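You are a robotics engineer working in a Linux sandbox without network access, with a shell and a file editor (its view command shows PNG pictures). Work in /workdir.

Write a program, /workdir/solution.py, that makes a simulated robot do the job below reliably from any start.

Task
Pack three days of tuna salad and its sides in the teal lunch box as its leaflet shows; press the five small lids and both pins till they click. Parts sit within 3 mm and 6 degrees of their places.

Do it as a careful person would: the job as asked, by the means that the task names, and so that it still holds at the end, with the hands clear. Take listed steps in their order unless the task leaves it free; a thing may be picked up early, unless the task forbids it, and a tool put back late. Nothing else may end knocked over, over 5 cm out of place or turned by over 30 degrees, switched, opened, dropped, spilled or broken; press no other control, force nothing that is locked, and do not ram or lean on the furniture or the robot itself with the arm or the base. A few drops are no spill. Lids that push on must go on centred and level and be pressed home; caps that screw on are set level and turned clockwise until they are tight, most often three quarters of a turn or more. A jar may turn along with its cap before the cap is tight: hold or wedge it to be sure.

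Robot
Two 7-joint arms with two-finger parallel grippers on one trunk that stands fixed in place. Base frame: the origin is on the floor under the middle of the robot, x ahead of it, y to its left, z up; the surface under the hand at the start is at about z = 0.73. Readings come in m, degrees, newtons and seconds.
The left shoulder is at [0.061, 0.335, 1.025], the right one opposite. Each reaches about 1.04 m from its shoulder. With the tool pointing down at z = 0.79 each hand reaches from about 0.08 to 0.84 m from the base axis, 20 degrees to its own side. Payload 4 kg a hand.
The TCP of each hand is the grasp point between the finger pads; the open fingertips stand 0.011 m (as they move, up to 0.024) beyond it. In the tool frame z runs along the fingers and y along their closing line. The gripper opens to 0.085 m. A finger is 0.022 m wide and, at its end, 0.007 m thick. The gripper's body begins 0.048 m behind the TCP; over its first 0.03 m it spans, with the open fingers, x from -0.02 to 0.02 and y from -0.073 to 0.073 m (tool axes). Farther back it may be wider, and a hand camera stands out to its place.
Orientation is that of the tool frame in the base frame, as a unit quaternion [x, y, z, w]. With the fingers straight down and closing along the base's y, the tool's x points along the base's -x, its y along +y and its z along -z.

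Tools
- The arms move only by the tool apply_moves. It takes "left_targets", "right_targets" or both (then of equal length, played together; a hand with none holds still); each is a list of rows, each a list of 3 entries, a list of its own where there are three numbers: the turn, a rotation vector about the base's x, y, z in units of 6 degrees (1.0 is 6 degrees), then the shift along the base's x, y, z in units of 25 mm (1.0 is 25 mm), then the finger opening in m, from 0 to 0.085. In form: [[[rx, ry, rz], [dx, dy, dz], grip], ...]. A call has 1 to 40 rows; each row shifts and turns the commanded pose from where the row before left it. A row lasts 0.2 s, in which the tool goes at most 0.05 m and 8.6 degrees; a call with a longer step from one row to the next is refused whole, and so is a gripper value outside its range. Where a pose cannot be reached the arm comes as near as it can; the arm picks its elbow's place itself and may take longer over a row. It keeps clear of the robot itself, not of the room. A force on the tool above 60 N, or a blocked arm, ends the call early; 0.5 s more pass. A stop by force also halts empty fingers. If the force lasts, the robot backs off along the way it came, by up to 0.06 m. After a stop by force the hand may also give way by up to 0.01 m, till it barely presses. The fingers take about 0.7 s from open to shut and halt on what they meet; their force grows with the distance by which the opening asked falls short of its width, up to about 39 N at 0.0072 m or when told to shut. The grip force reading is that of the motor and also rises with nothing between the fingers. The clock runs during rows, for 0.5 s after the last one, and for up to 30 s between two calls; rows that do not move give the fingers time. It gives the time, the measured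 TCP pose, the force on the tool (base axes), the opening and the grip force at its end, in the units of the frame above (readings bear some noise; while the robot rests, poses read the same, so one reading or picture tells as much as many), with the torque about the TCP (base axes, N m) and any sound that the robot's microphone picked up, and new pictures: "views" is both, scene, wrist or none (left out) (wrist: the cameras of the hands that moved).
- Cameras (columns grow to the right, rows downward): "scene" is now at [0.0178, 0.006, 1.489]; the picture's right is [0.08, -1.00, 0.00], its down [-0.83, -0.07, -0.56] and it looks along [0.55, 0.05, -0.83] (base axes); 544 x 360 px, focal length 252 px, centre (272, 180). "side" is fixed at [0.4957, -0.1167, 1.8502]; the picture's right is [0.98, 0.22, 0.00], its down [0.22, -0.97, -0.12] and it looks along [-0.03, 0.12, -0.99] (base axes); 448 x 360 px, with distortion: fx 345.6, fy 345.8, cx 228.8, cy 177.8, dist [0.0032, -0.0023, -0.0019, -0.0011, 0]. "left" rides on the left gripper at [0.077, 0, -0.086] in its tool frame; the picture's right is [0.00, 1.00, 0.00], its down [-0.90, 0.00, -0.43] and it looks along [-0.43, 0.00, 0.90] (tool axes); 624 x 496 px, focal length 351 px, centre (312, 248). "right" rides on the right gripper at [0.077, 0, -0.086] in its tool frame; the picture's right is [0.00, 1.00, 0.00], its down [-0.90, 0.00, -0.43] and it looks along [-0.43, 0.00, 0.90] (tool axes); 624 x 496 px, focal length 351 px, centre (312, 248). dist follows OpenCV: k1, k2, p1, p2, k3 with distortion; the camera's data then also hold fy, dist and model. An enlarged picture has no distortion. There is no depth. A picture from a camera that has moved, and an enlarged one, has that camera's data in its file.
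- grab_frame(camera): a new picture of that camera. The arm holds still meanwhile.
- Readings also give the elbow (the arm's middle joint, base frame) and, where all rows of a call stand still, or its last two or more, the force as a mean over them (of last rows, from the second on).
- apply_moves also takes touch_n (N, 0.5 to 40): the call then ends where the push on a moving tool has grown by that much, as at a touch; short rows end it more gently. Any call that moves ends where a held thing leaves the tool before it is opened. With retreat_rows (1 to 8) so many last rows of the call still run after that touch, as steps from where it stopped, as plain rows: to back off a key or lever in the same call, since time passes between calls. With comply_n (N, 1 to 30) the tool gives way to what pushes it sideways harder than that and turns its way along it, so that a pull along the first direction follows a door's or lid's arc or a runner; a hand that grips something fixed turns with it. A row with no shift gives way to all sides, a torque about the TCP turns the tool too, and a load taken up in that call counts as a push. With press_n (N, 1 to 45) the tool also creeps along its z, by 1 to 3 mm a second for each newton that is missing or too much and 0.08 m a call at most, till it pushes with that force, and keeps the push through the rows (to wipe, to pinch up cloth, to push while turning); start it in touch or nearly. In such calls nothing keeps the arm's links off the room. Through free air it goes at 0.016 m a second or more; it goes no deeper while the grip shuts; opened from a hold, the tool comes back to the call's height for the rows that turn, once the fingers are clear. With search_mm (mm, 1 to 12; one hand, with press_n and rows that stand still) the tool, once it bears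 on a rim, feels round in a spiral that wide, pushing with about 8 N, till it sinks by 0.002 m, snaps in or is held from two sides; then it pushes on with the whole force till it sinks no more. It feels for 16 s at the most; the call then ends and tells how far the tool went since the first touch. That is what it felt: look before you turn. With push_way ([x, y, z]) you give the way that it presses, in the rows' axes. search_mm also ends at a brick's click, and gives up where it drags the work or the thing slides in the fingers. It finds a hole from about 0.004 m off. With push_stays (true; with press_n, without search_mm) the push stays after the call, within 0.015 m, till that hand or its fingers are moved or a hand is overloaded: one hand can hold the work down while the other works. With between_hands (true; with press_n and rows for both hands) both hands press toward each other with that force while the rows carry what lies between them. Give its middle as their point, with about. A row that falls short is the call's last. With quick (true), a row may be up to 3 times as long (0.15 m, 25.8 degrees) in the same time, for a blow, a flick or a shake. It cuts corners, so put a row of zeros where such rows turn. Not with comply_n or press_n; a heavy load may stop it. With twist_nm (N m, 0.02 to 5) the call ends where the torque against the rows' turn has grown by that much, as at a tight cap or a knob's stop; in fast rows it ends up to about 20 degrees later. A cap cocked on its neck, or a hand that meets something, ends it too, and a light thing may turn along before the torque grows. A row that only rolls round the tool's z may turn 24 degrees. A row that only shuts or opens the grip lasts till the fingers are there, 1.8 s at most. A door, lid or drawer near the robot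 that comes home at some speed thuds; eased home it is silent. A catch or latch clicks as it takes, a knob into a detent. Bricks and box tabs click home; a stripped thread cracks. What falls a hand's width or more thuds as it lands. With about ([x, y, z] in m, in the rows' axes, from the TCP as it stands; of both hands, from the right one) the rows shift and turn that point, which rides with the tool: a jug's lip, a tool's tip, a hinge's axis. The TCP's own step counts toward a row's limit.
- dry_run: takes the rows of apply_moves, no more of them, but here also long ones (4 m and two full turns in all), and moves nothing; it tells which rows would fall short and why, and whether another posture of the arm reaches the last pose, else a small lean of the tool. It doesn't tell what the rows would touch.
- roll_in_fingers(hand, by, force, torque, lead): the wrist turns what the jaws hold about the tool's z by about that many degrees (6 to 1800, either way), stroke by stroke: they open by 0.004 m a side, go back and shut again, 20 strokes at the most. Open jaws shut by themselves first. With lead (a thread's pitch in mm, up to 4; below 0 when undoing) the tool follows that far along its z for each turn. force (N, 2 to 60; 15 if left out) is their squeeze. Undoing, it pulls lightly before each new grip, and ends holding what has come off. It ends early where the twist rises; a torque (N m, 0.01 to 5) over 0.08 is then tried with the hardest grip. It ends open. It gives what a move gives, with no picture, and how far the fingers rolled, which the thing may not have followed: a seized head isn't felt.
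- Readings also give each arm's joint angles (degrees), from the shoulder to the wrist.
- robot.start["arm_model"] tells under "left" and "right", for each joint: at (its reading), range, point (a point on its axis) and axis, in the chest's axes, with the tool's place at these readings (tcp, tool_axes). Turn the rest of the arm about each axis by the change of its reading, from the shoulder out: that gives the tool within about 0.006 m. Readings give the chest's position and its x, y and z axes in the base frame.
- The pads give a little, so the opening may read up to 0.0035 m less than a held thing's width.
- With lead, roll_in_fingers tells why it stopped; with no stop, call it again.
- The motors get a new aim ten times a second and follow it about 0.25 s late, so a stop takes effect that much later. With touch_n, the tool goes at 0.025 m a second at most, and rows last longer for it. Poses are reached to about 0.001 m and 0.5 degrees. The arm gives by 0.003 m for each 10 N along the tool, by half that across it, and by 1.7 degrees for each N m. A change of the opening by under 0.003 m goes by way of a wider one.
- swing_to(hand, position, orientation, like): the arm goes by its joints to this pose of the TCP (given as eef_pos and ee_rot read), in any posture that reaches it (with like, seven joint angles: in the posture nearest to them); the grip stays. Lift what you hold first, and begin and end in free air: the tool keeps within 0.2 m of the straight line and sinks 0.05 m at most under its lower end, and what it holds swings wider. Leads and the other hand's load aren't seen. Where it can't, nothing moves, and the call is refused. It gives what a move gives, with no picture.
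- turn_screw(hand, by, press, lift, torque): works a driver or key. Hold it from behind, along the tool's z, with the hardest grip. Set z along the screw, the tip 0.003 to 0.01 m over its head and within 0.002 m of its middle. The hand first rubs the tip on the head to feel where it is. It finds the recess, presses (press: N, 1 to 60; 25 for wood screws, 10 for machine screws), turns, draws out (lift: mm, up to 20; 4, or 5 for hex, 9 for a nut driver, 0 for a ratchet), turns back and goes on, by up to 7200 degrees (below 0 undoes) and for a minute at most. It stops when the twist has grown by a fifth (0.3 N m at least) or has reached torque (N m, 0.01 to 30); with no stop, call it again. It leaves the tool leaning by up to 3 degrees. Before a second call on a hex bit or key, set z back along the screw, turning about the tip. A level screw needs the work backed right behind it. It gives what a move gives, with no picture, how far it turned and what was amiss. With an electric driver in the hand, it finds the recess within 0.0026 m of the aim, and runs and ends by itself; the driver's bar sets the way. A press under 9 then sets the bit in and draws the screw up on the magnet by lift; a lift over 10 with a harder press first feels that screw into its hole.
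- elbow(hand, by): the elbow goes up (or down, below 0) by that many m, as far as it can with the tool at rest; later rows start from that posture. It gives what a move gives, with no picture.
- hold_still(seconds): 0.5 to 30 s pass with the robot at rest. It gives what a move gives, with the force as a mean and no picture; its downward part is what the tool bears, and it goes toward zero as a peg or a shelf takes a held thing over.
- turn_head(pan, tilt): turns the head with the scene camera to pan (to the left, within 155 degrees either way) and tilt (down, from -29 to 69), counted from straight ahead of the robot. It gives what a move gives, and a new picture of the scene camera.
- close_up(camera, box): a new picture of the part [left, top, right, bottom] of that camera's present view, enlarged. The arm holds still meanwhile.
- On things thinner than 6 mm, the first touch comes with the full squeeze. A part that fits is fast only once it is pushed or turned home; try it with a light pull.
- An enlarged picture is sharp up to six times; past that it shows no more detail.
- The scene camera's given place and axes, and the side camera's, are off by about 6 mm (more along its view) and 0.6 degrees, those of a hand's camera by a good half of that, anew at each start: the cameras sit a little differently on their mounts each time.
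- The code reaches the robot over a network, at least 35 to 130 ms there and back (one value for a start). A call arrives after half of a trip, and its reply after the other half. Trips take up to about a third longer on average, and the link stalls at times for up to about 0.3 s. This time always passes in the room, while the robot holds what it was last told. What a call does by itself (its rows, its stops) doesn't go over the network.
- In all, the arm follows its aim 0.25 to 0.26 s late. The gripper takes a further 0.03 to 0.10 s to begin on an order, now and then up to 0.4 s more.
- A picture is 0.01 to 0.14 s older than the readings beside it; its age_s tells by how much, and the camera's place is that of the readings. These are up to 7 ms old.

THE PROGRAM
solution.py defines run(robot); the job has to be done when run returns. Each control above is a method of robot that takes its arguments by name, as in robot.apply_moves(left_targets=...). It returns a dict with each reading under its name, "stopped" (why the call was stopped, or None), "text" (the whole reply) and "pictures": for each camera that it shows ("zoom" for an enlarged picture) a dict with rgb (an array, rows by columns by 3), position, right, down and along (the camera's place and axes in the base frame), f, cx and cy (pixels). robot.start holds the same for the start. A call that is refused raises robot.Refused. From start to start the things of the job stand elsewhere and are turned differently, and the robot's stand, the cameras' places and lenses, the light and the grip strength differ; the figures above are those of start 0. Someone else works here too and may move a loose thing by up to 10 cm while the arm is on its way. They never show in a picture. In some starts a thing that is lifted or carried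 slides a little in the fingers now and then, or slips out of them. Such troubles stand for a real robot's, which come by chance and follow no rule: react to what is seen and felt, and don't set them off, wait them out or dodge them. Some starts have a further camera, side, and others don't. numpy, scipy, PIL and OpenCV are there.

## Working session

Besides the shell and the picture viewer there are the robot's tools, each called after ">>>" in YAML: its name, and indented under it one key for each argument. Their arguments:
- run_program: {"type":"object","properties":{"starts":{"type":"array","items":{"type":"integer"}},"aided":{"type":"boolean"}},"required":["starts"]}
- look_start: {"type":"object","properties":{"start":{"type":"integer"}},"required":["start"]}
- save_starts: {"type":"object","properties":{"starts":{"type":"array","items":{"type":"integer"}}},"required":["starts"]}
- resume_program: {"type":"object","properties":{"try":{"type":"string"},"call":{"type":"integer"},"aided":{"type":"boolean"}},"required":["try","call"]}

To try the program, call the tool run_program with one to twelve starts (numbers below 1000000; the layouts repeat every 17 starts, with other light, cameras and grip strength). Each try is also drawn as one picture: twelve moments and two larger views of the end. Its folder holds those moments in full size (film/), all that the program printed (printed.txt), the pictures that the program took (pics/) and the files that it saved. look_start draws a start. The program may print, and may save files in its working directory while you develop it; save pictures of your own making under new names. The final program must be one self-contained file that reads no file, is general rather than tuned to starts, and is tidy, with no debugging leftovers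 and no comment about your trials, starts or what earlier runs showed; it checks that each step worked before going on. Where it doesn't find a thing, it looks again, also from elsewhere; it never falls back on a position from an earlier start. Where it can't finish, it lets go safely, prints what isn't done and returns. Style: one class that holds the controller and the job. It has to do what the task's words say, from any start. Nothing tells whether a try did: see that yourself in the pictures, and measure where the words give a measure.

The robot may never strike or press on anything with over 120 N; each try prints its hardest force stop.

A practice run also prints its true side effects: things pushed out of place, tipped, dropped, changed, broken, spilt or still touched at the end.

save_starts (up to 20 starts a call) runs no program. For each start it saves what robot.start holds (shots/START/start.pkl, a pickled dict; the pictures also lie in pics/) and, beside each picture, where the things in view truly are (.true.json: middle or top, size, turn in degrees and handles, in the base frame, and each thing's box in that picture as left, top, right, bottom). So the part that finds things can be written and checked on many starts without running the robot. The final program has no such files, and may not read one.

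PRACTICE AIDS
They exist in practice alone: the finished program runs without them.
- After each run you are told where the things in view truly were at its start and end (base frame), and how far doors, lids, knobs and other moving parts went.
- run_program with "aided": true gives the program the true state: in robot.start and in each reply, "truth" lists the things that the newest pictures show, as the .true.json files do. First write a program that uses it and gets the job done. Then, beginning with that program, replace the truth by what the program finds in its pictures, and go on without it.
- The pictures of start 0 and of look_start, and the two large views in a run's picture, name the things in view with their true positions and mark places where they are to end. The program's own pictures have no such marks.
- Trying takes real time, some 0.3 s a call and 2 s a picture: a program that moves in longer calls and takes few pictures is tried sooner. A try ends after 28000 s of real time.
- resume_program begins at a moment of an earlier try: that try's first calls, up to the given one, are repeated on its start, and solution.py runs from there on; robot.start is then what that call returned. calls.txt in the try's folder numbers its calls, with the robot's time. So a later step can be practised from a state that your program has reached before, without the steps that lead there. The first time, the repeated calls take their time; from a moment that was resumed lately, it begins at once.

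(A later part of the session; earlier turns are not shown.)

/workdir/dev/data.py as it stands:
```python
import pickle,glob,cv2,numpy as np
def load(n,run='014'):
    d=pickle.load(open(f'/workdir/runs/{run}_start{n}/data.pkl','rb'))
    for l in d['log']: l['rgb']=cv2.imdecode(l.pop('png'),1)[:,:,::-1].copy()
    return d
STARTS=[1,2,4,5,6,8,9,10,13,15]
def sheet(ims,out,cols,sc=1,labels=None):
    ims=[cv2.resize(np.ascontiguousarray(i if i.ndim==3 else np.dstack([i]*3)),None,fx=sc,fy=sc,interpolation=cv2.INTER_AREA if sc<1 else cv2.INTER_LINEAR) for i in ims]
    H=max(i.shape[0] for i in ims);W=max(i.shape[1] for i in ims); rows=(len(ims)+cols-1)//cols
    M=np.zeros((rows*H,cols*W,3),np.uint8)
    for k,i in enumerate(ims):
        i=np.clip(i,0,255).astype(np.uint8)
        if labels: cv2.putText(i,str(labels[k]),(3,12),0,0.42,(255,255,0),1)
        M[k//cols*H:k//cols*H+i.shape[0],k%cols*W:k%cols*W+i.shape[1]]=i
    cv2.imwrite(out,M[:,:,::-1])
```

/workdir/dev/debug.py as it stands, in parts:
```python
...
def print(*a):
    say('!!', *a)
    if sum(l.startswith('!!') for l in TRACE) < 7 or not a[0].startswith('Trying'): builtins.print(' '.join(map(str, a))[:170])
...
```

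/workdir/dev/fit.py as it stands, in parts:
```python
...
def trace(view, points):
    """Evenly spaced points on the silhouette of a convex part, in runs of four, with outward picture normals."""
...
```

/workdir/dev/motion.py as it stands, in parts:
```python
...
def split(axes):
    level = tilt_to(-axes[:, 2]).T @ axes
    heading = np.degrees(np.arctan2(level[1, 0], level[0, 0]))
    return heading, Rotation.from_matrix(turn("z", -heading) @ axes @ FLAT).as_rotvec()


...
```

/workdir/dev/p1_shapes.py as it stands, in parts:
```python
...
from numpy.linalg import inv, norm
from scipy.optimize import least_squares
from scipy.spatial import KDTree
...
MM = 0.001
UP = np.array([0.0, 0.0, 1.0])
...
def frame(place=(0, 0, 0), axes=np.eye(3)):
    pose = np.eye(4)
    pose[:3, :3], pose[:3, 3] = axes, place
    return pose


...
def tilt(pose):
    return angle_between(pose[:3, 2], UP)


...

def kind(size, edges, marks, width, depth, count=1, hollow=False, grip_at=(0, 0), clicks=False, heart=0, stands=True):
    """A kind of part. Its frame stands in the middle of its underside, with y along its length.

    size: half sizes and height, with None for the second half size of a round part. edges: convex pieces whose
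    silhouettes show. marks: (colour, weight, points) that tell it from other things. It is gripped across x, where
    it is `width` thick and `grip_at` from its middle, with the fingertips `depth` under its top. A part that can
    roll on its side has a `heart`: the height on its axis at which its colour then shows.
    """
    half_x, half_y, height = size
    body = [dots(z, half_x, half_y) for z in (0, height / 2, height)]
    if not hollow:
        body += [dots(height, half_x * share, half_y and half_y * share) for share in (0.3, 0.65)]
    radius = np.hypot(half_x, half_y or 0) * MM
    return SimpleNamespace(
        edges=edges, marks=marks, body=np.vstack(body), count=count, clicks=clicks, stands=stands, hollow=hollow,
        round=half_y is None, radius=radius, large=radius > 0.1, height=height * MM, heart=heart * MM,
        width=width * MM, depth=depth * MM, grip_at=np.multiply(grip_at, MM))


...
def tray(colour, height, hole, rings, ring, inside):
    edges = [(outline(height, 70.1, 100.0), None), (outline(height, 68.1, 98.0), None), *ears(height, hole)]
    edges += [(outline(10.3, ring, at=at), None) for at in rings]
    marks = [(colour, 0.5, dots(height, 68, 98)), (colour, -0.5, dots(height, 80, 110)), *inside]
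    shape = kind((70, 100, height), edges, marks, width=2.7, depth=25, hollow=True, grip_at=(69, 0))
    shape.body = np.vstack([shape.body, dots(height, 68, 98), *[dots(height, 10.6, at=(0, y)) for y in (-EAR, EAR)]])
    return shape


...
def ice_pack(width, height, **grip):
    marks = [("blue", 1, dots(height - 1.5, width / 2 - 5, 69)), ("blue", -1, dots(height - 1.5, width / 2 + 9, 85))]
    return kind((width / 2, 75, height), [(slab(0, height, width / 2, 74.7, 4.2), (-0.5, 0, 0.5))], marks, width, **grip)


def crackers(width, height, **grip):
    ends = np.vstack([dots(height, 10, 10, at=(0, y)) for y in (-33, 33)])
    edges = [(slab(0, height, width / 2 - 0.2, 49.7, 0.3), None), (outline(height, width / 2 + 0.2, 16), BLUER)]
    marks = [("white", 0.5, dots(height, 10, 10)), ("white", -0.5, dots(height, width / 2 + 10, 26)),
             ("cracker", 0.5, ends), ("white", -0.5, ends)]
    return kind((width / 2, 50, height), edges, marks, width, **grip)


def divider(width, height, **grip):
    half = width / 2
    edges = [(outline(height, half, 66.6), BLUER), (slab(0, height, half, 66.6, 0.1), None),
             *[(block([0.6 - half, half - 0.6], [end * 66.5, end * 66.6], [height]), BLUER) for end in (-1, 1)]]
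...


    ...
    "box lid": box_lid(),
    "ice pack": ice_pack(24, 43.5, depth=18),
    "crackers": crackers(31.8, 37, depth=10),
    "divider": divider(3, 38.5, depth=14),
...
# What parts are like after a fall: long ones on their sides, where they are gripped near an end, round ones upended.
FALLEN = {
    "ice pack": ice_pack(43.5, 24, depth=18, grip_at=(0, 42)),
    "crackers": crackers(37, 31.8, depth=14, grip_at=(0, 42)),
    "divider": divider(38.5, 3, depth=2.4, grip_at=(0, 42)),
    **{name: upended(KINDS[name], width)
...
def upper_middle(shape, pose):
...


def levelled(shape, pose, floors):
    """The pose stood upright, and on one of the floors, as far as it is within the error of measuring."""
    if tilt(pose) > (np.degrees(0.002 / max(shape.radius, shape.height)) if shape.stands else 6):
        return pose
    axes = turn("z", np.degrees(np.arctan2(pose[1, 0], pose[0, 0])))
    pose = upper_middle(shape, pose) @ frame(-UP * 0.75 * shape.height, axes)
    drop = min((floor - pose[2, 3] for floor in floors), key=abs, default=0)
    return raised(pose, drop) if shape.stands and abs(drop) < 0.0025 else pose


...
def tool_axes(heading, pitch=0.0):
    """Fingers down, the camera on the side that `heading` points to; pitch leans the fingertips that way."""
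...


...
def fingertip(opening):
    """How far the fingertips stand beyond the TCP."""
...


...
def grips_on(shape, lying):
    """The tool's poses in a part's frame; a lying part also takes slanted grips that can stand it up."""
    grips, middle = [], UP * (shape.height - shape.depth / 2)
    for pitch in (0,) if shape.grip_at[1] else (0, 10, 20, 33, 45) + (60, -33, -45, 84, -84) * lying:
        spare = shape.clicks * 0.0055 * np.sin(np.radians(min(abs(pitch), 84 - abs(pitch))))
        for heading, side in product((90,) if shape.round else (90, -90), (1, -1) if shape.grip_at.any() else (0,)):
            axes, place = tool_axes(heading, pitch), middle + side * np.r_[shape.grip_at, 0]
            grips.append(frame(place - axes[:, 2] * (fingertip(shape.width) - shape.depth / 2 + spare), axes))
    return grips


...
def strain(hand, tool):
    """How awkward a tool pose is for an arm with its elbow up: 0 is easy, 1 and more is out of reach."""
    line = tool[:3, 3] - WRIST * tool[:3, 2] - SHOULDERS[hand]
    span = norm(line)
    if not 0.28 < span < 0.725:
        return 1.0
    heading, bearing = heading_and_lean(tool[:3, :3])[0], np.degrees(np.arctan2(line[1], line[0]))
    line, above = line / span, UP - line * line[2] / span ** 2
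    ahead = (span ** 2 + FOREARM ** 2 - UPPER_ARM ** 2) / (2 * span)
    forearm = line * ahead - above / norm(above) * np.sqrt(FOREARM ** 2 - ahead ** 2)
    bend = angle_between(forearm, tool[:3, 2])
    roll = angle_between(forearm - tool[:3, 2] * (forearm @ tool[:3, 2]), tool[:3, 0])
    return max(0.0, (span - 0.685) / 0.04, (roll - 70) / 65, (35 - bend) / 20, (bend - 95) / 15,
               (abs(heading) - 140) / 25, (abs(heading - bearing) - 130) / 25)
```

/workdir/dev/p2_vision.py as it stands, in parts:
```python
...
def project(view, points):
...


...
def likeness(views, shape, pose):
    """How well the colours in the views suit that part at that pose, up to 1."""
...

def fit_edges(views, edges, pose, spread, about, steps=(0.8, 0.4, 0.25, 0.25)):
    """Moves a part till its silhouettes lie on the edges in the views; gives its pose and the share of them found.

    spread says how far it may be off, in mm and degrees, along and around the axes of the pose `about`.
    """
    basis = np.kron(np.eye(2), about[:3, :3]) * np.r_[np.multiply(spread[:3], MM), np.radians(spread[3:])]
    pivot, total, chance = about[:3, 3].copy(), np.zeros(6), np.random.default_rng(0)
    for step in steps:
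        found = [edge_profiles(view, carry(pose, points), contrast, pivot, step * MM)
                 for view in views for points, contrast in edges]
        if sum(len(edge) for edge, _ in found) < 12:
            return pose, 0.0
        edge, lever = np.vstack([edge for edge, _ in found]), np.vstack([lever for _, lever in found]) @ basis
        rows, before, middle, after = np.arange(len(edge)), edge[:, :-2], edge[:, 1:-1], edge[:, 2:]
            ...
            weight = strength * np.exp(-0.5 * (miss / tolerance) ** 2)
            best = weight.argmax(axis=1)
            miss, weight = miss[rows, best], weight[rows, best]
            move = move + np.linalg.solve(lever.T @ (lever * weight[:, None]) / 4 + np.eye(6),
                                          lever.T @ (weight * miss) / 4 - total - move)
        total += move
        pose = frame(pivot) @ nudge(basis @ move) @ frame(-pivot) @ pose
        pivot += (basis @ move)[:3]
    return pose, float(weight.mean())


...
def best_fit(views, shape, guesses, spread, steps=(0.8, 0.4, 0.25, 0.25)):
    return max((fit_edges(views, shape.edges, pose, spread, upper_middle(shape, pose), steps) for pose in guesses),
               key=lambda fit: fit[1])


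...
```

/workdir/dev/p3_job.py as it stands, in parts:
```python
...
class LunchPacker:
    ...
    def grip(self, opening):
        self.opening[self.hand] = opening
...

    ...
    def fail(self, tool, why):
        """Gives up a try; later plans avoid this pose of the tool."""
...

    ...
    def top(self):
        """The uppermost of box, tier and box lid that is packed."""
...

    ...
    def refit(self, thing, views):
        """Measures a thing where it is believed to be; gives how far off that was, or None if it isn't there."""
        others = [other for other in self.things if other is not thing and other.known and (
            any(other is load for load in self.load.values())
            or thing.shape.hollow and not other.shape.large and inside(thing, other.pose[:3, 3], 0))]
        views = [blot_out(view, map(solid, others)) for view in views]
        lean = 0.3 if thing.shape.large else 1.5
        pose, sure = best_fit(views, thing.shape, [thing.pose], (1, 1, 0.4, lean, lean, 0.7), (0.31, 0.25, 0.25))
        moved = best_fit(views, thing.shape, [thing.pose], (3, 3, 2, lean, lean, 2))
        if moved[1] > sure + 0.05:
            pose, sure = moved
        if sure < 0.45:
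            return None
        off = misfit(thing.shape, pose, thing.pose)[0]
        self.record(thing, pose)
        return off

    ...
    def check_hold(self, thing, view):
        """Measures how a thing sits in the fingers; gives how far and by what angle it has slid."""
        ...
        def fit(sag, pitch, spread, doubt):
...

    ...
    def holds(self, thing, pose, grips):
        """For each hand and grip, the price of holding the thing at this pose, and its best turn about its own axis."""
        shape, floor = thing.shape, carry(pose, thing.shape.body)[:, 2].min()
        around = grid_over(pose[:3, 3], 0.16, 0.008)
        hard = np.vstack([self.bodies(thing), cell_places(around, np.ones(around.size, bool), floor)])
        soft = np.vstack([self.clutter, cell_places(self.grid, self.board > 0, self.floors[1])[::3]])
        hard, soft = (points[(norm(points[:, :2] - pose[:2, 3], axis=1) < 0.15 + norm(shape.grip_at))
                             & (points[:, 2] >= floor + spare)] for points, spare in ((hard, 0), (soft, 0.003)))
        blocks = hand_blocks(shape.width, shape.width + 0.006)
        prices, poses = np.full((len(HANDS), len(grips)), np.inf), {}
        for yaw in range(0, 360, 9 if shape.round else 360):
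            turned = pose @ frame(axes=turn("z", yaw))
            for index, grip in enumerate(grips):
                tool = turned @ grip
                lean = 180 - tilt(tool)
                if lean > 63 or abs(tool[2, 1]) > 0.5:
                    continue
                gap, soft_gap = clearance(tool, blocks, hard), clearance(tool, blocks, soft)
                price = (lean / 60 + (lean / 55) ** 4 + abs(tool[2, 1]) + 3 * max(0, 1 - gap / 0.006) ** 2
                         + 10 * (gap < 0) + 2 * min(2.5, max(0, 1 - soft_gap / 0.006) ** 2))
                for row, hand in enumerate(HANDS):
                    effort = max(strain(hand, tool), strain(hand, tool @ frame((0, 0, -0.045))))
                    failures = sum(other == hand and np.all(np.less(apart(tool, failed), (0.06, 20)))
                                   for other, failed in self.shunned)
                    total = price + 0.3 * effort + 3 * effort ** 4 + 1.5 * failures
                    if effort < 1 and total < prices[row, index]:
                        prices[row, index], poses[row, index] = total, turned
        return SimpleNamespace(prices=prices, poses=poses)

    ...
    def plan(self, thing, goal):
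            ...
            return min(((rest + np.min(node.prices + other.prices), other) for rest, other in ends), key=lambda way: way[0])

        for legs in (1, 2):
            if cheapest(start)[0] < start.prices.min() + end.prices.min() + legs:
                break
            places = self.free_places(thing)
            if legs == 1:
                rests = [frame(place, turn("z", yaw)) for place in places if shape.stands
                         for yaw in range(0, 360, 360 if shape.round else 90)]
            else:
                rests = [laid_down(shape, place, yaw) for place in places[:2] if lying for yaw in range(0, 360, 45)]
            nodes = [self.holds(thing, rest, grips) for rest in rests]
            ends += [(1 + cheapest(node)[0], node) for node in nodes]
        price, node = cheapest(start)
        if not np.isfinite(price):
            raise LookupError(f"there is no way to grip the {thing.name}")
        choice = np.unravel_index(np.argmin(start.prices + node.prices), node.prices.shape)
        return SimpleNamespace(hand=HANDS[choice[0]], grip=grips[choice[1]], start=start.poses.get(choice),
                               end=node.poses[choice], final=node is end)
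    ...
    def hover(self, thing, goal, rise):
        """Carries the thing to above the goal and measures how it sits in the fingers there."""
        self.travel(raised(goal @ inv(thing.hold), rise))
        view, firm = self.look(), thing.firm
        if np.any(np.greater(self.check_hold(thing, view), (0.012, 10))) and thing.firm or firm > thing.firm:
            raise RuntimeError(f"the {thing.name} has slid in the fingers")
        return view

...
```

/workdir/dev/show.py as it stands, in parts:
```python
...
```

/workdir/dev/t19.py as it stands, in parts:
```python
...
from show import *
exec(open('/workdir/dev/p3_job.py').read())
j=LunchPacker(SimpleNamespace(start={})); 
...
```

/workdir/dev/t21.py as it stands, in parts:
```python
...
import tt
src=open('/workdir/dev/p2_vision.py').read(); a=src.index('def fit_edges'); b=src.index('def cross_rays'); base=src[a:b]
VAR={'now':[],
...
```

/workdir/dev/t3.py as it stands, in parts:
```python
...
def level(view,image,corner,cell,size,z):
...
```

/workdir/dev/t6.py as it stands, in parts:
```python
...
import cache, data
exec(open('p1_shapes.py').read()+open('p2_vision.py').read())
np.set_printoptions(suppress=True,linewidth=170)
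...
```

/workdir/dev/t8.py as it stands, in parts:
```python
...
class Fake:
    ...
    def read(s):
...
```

```bash
cd /workdir/dev && export OMP_NUM_THREADS=1 && python3 - <<'E'
def sub(f,*pairs):
    s=open(f).read()
    for a,b in pairs:
        assert s.count(a)==1,(f,a,s.count(a))
        s=s.replace(a,b)
    open(f,'w').write(s)
sub('p1_shapes.py',
("""    if tilt(pose) > (np.degrees(0.002 / max(shape.radius, shape.height)) if shape.stands else 6):
        return pose
""","""    underside = shape.body[shape.body[:, 2] == 0] @ pose[2, :3]
    if tilt(pose) > 6 or shape.stands and np.ptp(underside) > 0.004:
        return pose
"""),
('''    """The tool's poses in a part's frame; a lying part also takes slanted grips that can stand it up."""
    grips, middle = [], UP * (shape.height - shape.depth / 2)
    for pitch in (0,) if shape.grip_at[1] else (0, 10, 20, 33, 45) + (60, -33, -45, 84, -84) * lying:
        spare = shape.clicks * 0.0055 * np.sin(np.radians(min(abs(pitch), 84 - abs(pitch))))
        for heading, side in product((90,) if shape.round else (90, -90), (1, -1) if shape.grip_at.any() else (0,)):
            axes, place = tool_axes(heading, pitch), middle + side * np.r_[shape.grip_at, 0]
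            grips.append(frame(place - axes[:, 2] * (fingertip(shape.width) - shape.depth / 2 + spare), axes))
    return grips
''','''    """The tool's poses in a part's frame; a lying part also takes slanted grips that can stand it up."""
    grips, slants = [], (60, 84, 105, 120, -33, -45, -84, -105, -120) * lying
    for pitch in shape.pitches + slants:
        spare = shape.clicks * 0.0055 * np.sin(np.radians(min(abs(pitch), abs(84 - abs(pitch)))))
        for heading, (x, y) in product((90,) if shape.round else (90, -90), shape.grip_places):
            axes, place = tool_axes(heading, pitch), np.array([x * MM, y * MM, shape.height - shape.depth / 2])
            grips.append(frame(place - axes[:, 2] * (fingertip(shape.width) - shape.depth / 2 + spare), axes))
    return grips
'''),
("""def kind(size, edges, marks, width, depth, count=1, hollow=False, grip_at=(0, 0), clicks=False, heart=0, stands=True):
""","""def kind(size, edges, marks, width, depth, count=1, hollow=False, clicks=False, heart=0, stands=True,
         grip_places=((0, 0),), pitches=(0, 10, 20, 33, 45, -10, -20)):
"""),
("""It is gripped across x, where
    it is `width` thick and `grip_at` from its middle, with the fingertips `depth` under its top. A part that can
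    roll on its side has a `heart`: the height on its axis at which its colour then shows.""",
"""It is gripped across x, where
    it is `width` thick, with the fingertips `depth` under its top. A part that can roll on its side has a `heart`:
    the height on its axis at which its colour then shows."""),
("""        width=width * MM, depth=depth * MM, grip_at=np.multiply(grip_at, MM))""",
"""        width=width * MM, depth=depth * MM, grip_places=grip_places, pitches=pitches)"""),
("hollow=True, grip_at=(69, 0))","hollow=True, grip_places=[(69, 0), (-69, 0)])"),
("""    "ice pack": ice_pack(24, 43.5, depth=18),
    "crackers": crackers(31.8, 37, depth=10),""",
"""    "ice pack": ice_pack(24, 43.5, depth=18, grip_places=[(0, y) for y in (0, 35, -35, 55, -55, 68, -68)]),
    "crackers": crackers(31.8, 37, depth=10, grip_places=[(0, y) for y in (0, 40, -40)]),"""),
("""FALLEN = {
    "ice pack": ice_pack(43.5, 24, depth=18, grip_at=(0, 42)),
    "crackers": crackers(37, 31.8, depth=14, grip_at=(0, 42)),
    "divider": divider(38.5, 3, depth=2.4, grip_at=(0, 42)),""",
"""NEAR_AN_END = dict(grip_places=[(0, 42), (0, -42)], pitches=(0,))
FALLEN = {
    "ice pack": ice_pack(43.5, 24, depth=18, **NEAR_AN_END),
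    "crackers": crackers(37, 31.8, depth=14, **NEAR_AN_END),
    "divider": divider(38.5, 3, depth=2.4, **NEAR_AN_END),"""),
("""    if not 0.28 < span < 0.725:
        return 1.0
""","""    if not 0.28 < span < 0.727:
        return 2.0
"""),
("0 is easy, 1 and more is out of reach","0 is easy, and at about 1 its joints run out"),
)
sub('p2_vision.py',
("""def fit_edges(views, edges, pose, spread, about, steps=(0.8, 0.4, 0.25, 0.25)):""",
"""def fit_edges(views, edges, pose, spread, about, steps=(0.8, 0.4, 0.25, 0.25), strict=False):"""),
("""around the axes of the pose `about`.
""","""around the axes of the pose `about`.
    A strict share also counts the level direction that is worst fixed, so that matching sides alone don't do.
"""),
("""    return pose, float(weight.mean())
""","""    share, level = weight.mean(), lever[:, :2]
    prior = 0.005 * np.sum(level ** 2) * np.eye(2)
    worst = eigvalsh(level.T @ (level * weight[:, None]) + prior * share, level.T @ level + prior)[0]
    return pose, min(share, worst + 0.1) if strict else share
"""),
("""    return max((fit_edges(views, shape.edges, pose, spread, upper_middle(shape, pose), steps) for pose in guesses),
               key=lambda fit: fit[1])""",
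"""    return max((fit_edges(views, shape.edges, pose, spread, upper_middle(shape, pose), steps, shape.stands)
                for pose in guesses), key=lambda fit: fit[1])"""))
sub('p1_shapes.py',("from scipy.optimize","from scipy.linalg import eigvalsh\nfrom scipy.optimize"))
sub('p3_job.py',
("< 0.15 + norm(shape.grip_at))","< 0.13 + shape.radius)"),
("""                         + 10 * (gap < 0) + 2 * min(2.5, max(0, 1 - soft_gap / 0.006) ** 2))""",
"""                         + 10 * (gap < 0) + 2 * min(2.5, max(0, 1 - soft_gap / 0.006) ** 2) + (grip[1, 3] / 0.05) ** 2)"""),
("if effort < 1 and total","if effort < 1.2 and total"),
("""        if sure < 0.45:
            return None""","""        if sure < 0.45 or thing not in self.stack and likeness(views, thing.shape, pose) < 0.1:
            return None"""),
("""                         for yaw in range(0, 360, 360 if shape.round else 90)]
""","""                         for yaw in range(0, 360, 360 if shape.round else 90)]
                rests += [thing.home] if holder and shape.large else []
"""),
("""            self.check_hold(thing, view)
        self.fail(""","""            self.check_hold(thing, view)
        thing.firm = False
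        self.fail("""),
)
E
grep -n "grip_at" *.py; python3 - <<'E'
import re,glob,collections,numpy as np
R=collections.defaultdict(list)
for f in glob.glob('/workdir/runs/019*/trace.txt'):
    step=None
    for l in open(f):
        if l.startswith('STEP'): step=l[5:].split(' t=')[0]
        m=re.search(r'refit (.*) sure ([\d.]+)w? like ([-\d.]+)',l)
        if m and m[1]==step and float(m[2])>0.45: R[m[1]].append(float(m[3]))
for k,v in R.items(): print(k,np.sort(v)[:6])
E
```

```text
ice pack [0.54 0.79 0.79 0.87 0.95 0.97]
tub [0.54 0.54 0.58 0.58 0.59 0.59]
orange lid [0.61 0.7  0.71 0.71 0.74 0.75]
tier [0.93 0.96 0.96 0.97 0.97 0.98]
mustard [-0.15 -0.14  0.    0.04  0.53  0.84]
mayonnaise [0.43 0.54 0.68 0.74 0.75 0.77]
red lid [0.85 0.9  0.92 0.93 0.95 0.97]
onion [0.61 0.62 0.66 0.69 0.69 0.69]
celery [0.22 0.78 0.88 0.89 0.91 0.91]
divider [0.6  0.61 0.63 0.64 0.66 0.67]
crackers [0.77 0.8  0.84 0.87 0.91 0.91]
box lid [0.77 0.77 0.81 0.81 0.83 0.83]
pin [0.19 0.25 0.29 0.33 0.33 0.33]
```

```bash
cd /workdir/dev && export OMP_NUM_THREADS=1 && python3 - <<'E'
s=open('p3_job.py').read()
s=s.replace("if sure < 0.45 or thing not in self.stack and likeness(views, thing.shape, pose) < 0.1:","if sure < 0.45 or not (thing.shape.round or thing in self.stack) and likeness(views, thing.shape, pose) < 0.1:")
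open('p3_job.py','w').write(s)
E
grep -H "refit mustard.*like \(-\|0\.[0-4]\)" ../runs/019*/trace.txt | cut -c1-120;  grep -H "refit celery.*like \(-\|0\.[0-4]\)" ../runs/019*/trace.txt | cut -c1-120
```

```text
../runs/019_start11/trace.txt:   #51 refit mustard sure 0.00 like 0.00 d [0.0, 0.0, 0.0] tilt 0.0 err [0.4, 0.3, 0.1]
../runs/019_start15/trace.txt:   #43 refit mustard sure 0.69 like 0.04 d [-0.8, 0.3, 0.1] tilt 82.2 err [-0.3, 0.3, -1.1
../runs/019_start15/trace.txt:   #45 refit mustard sure 0.84 like -0.15 d [-2.0, -1.3, -0.6] tilt 82.5 err [-0.7, 0.8, -
../runs/019_start15/trace.txt:   #46 refit mustard sure 0.85 like -0.14 d [0.0, 0.1, -0.1] tilt 82.3 err [-0.7, 0.9, -1.
../runs/019_start15/trace.txt:   #47 refit mustard sure 0.89 like 0.00 d [0.1, -0.2, 1.1] tilt 83.1 err [-0.7, 0.6, -0.4
../runs/019_start16/trace.txt:   #52 refit mustard sure 0.84 like 0.00 d [-0.0, -0.5, -0.0] tilt 0.5 err [0.1, 0.3, 0.5]
../runs/019_start6/trace.txt:   #56 refit mustard sure 0.72 like 0.36 d [0.2, -0.8, 0.1] tilt 0.4 err [-0.4, -0.1, 0.3]
../runs/019_start3/trace.txt:   #65 refit celery sure 0.06 like 0.00 d [-0.5, 0.9, 0.0] tilt 0.1 
../runs/019_start8/trace.txt:   #76 refit celery sure 0.80 like 0.22 d [-0.2, 0.5, -0.3] tilt 79.7 err [-0.1, -0.1, -0.4
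```

```bash
cd /workdir/dev && export OMP_NUM_THREADS=1 && python3 show.py 019_start11 s400 51f 019_start16 52f 52 019_start15 43 45 019_start6 56; grep -B4 -A4 "#51 " ../runs/019_start11/trace.txt | cut -c1-150; grep -B4 -A2 "#52 " ../runs/019_start16/trace.txt | cut -c1-150
```

```text
    width 0.0406 45.1
    carry at 0.885
   #49 hold red lid sure 0.96 d [0.2, 0.0, 0.4] rot [-0.0, 0.1, 0.0] 
   #50 refit tier sure 0.90 like 0.98 d [0.5, 0.4, 0.0] tilt 0.0 err [-0.1, -0.3, 0.1]
   #51 refit mustard sure 0.00 like 0.00 d [0.0, 0.0, 0.0] tilt 0.0 err [0.4, 0.3, 0.1]
      call 181 heard snap | stopped in row 8 (right hand): the force on the tool changed by as much as was asked; the commanded pose now lies on the r
    lower True [-0.0, -1.0, -0.8] F [0.1, -0.2, -0.8] clicked True
  done red lid in box frame [-30.3, 66.3, 86.6]
STEP red lid t=390 call 183
    width 0.0409 35.6
    carry at 0.887
   #50 hold red lid sure 0.93 d [0.1, -0.0, -0.1] rot [0.1, 0.2, -0.0] 
   #51 refit tier sure 0.94 like 0.98 d [0.3, 0.7, 0.2] tilt 0.1 err [0.3, -0.1, 0.3]
   #52 refit mustard sure 0.84 like 0.00 d [-0.0, -0.5, -0.0] tilt 0.5 err [0.1, 0.3, 0.5]
      call 215 heard snap | stopped in row 8 (left hand): the force on the tool changed by as much as was asked; the commanded pose now lies on the ro
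    lower True [-0.1, 0.2, -1.0] F [0.0, 0.7, 0.6] clicked True
```

View /tmp/a.png

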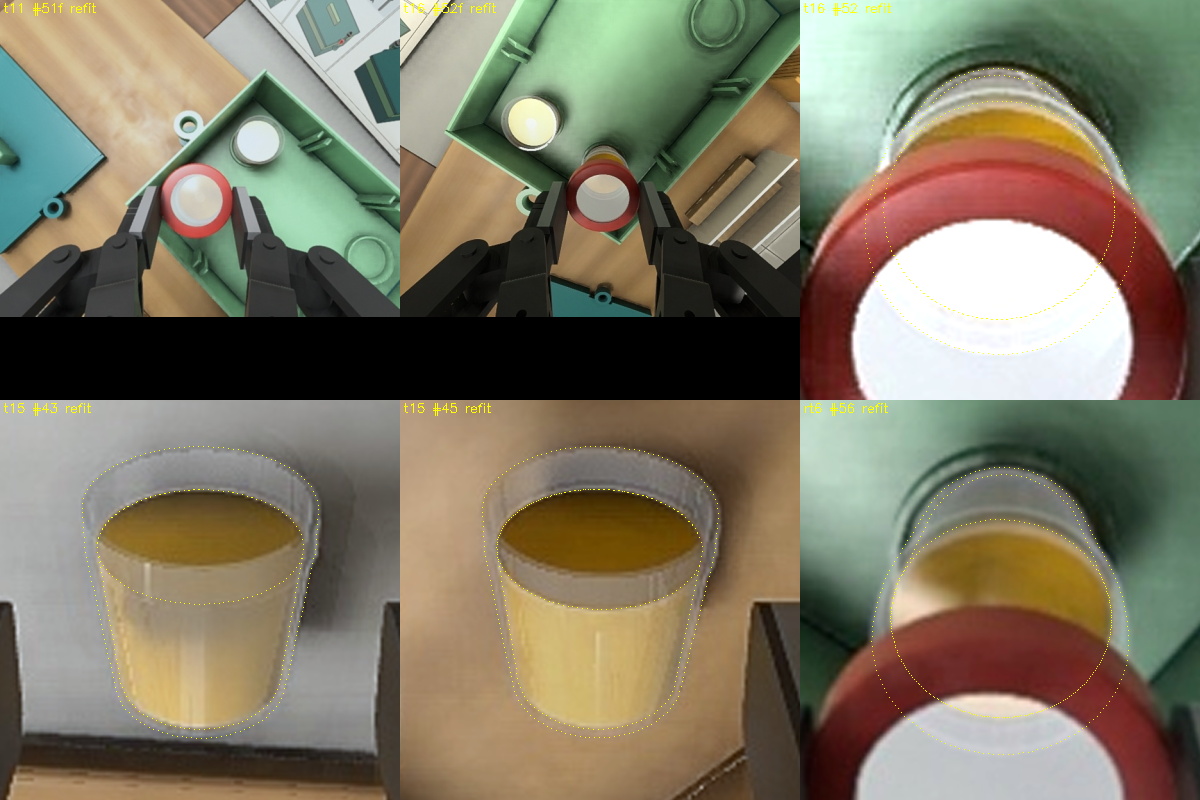

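```bash
cd /workdir/dev && export OMP_NUM_THREADS=1 && cat t14.py; python3 -c "import os;print(os.cpu_count(), len(os.sched_getaffinity(0)))"; free -g | head -2
```

```text
import sys,time,pickle,glob,json,os; sys.path.insert(0,'/workdir/dev')
import data
exec(''.join(open('/workdir/dev/'+f).read() for f in('p1_shapes.py','p2_vision.py','p3_job.py')))
np.set_printoptions(suppress=True,linewidth=170)
NAMES={'box':'teal lunch box','tier':'green upper tier','box lid':'lunch box lid','ice pack':'ice pack','crackers':'cracker stack','divider':'tier divider','orange lid':'salad tub lid','tub':'tuna salad tub','onion':'diced onion pot','celery':'diced celery pot','mustard':'mustard pot','mayonnaise':'mayonnaise pot'}
def truth(n):
    return [q for f in glob.glob('/workdir/shots/%d/pics/*.true.json'%(n%17)) for q in (lambda j:j if isinstance(j,list) else j.get('things',[]))(json.load(open(f)))]
def survey_views(run):
    if run.startswith('014'):
        f='/tmp/sv_%s.pkl'%run
        if not os.path.exists(f):
            import cal as oldcal
            V=oldcal.views_of(int(run.split('start')[1]))[0][:12]; j=job(); j.drifts={h:[np.zeros(6)] for h in HANDS}
            for v in V: v.opening=v.width; v.place=v.given[:3,3]; v.axes=Rotation.from_matrix(v.given[:3,:3])
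            j.mounts,j.gains=calibrate([j.develop(v) for v in V]); V=[j.develop(v) for v in V]
            pickle.dump([dict(hand=v.hand,jpg=cv2.imencode('.jpg',v.rgb[:,:,::-1],[1,97])[1],clear=cv2.imencode('.png',v.clear)[1],pose=v.pose,tool=v.tool,f=v.f,centre=v.centre,gain=j.gains[v.hand],opening=v.opening) for v in V],open(f,'wb'))
        D=pickle.load(open(f,'rb'))
    else:
        f='/tmp/sv_%s.pkl'%run
        if not os.path.exists(f): pickle.dump(pickle.load(open(f'/workdir/runs/{run}/log.pkl','rb'))[0]['views'],open(f,'wb'))
        D=pickle.load(open(f,'rb'))
    V=[]
    for d in D:
        v=SimpleNamespace(**d); v.rgb=cv2.imdecode(d['jpg'],1)[:,:,::-1].copy(); v.image=balanced(v.rgb,np.float32(d['gain'])); v.clear=cv2.imdecode(d['clear'],0); v.maps={}; V.append(v)
    return V
def job():
    return LunchPacker(SimpleNamespace(start={}))
RUNS=['014_start%d'%n for n in(1,2,4,5,6,8,9,10,13,15)]+[r.split('/')[-2] for r in sorted(glob.glob('/workdir/runs/0[1-9]*_start*/log.pkl'))]
def one(run):
    V=survey_views(run); j=job(); t=time.process_time(); j.identify(V); t=time.process_time()-t; T=truth(int(run.split('start')[1])); s=''; errs=[]
    for th in j.things:
        if not th.known: s+=' MISSING '+th.name; continue
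        c=carry(th.pose,UP*th.shape.height/2); d=[norm(c-q['centre']) for q in T if q['name']==NAMES.get(th.name)]
        if th.name in('pin','red lid'): s+=' %s(%.3f,%.3f,%.3f,t%.0f)'%(th.name[0],*th.pose[:3,3],tilt(th.pose))
        elif d and min(d)>0.002 and not(th.name=='orange lid' and min(d)>0.05): s+=' OFF %s %.1f %s'%(th.name,min(d)*1000,np.round(c,3))
        elif d: errs.append(min(d))
    return '%s %.0fs med %.2f%s'%(run,t,np.median(errs)*1000,s)
if __name__=='__main__':
    cv2.setNumThreads(1)
    sel=[r for r in RUNS if not sys.argv[1:] or any(a in r+'$' for a in sys.argv[1:])]
    if os.environ.get('PROF'):
        import cProfile,pstats; survey_views(sel[0]); cProfile.run('print(one(sel[0]))','/tmp/prof'); pstats.Stats('/tmp/prof').sort_stats('tottime').print_stats(12)
    else:
        from multiprocessing import Pool
        for s in Pool(2).imap(one,sel): print(s,flush=True)
2 2
               total        used        free      shared  buff/cache   available
Mem:               3           0           3           0           0           3
```

```bash
cd /workdir/dev && export OMP_NUM_THREADS=1 && python3 - <<'E'
s=open('t14.py').read()
s=s.replace("""        if th.name in('pin','red lid'): s+=' %s(%.3f,%.3f,%.3f,t%.0f)'%(th.name[0],*th.pose[:3,3],tilt(th.pose))
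""","""        W=[v for v in V if np.all(abs(project(v,c)-v.centre)<1.1*v.f)]; su=best_fit(W,th.shape,[th.pose],(1,1,1,2,2,1),(0.31,0.25,0.25))[1]; li=likeness(W,th.shape,th.pose)
        if su<0.58 or li<0.42: s+=' [weak %s sure %.2f like %.2f t%.0f]'%(th.name,su,li,tilt(th.pose))
        if th.name in('pin','red lid'):
            if th.name=='pin' and (tilt(th.pose)>3 or abs(th.pose[2,3]-0.745)>0.002): s+=' %s(%.3f,%.3f,%.3f,t%.0f)'%(th.name[0],*th.pose[:3,3],tilt(th.pose))
""")
open('t14.py','w').write(s)
E
timeout 570 python3 t14.py 019 018 2>&1 | cut -c1-250
```

```text
018_start0 37s med 0.56
018_start1 37s med 0.59
018_start13 35s med 0.52
018_start2 36s med 0.57
018_start4 41s med 0.38
018_start8 36s med 0.57
018_start9 39s med 0.46
019_start10 37s med 0.43 OFF divider 5.0 [0.33  0.27  0.765]
019_start11 33s med 0.49
019_start12 39s med 0.51
019_start13 39s med 0.59
019_start14 39s med 0.65
019_start15 44s med 0.66 [weak mustard sure 0.66 like 0.38 t81]
019_start16 72s med 0.46 MISSING tub
019_start3 39s med 0.73
019_start5 40s med 0.61
019_start6 39s med 0.54
019_start7 40s med 0.55
019_start8 44s med 0.68
```

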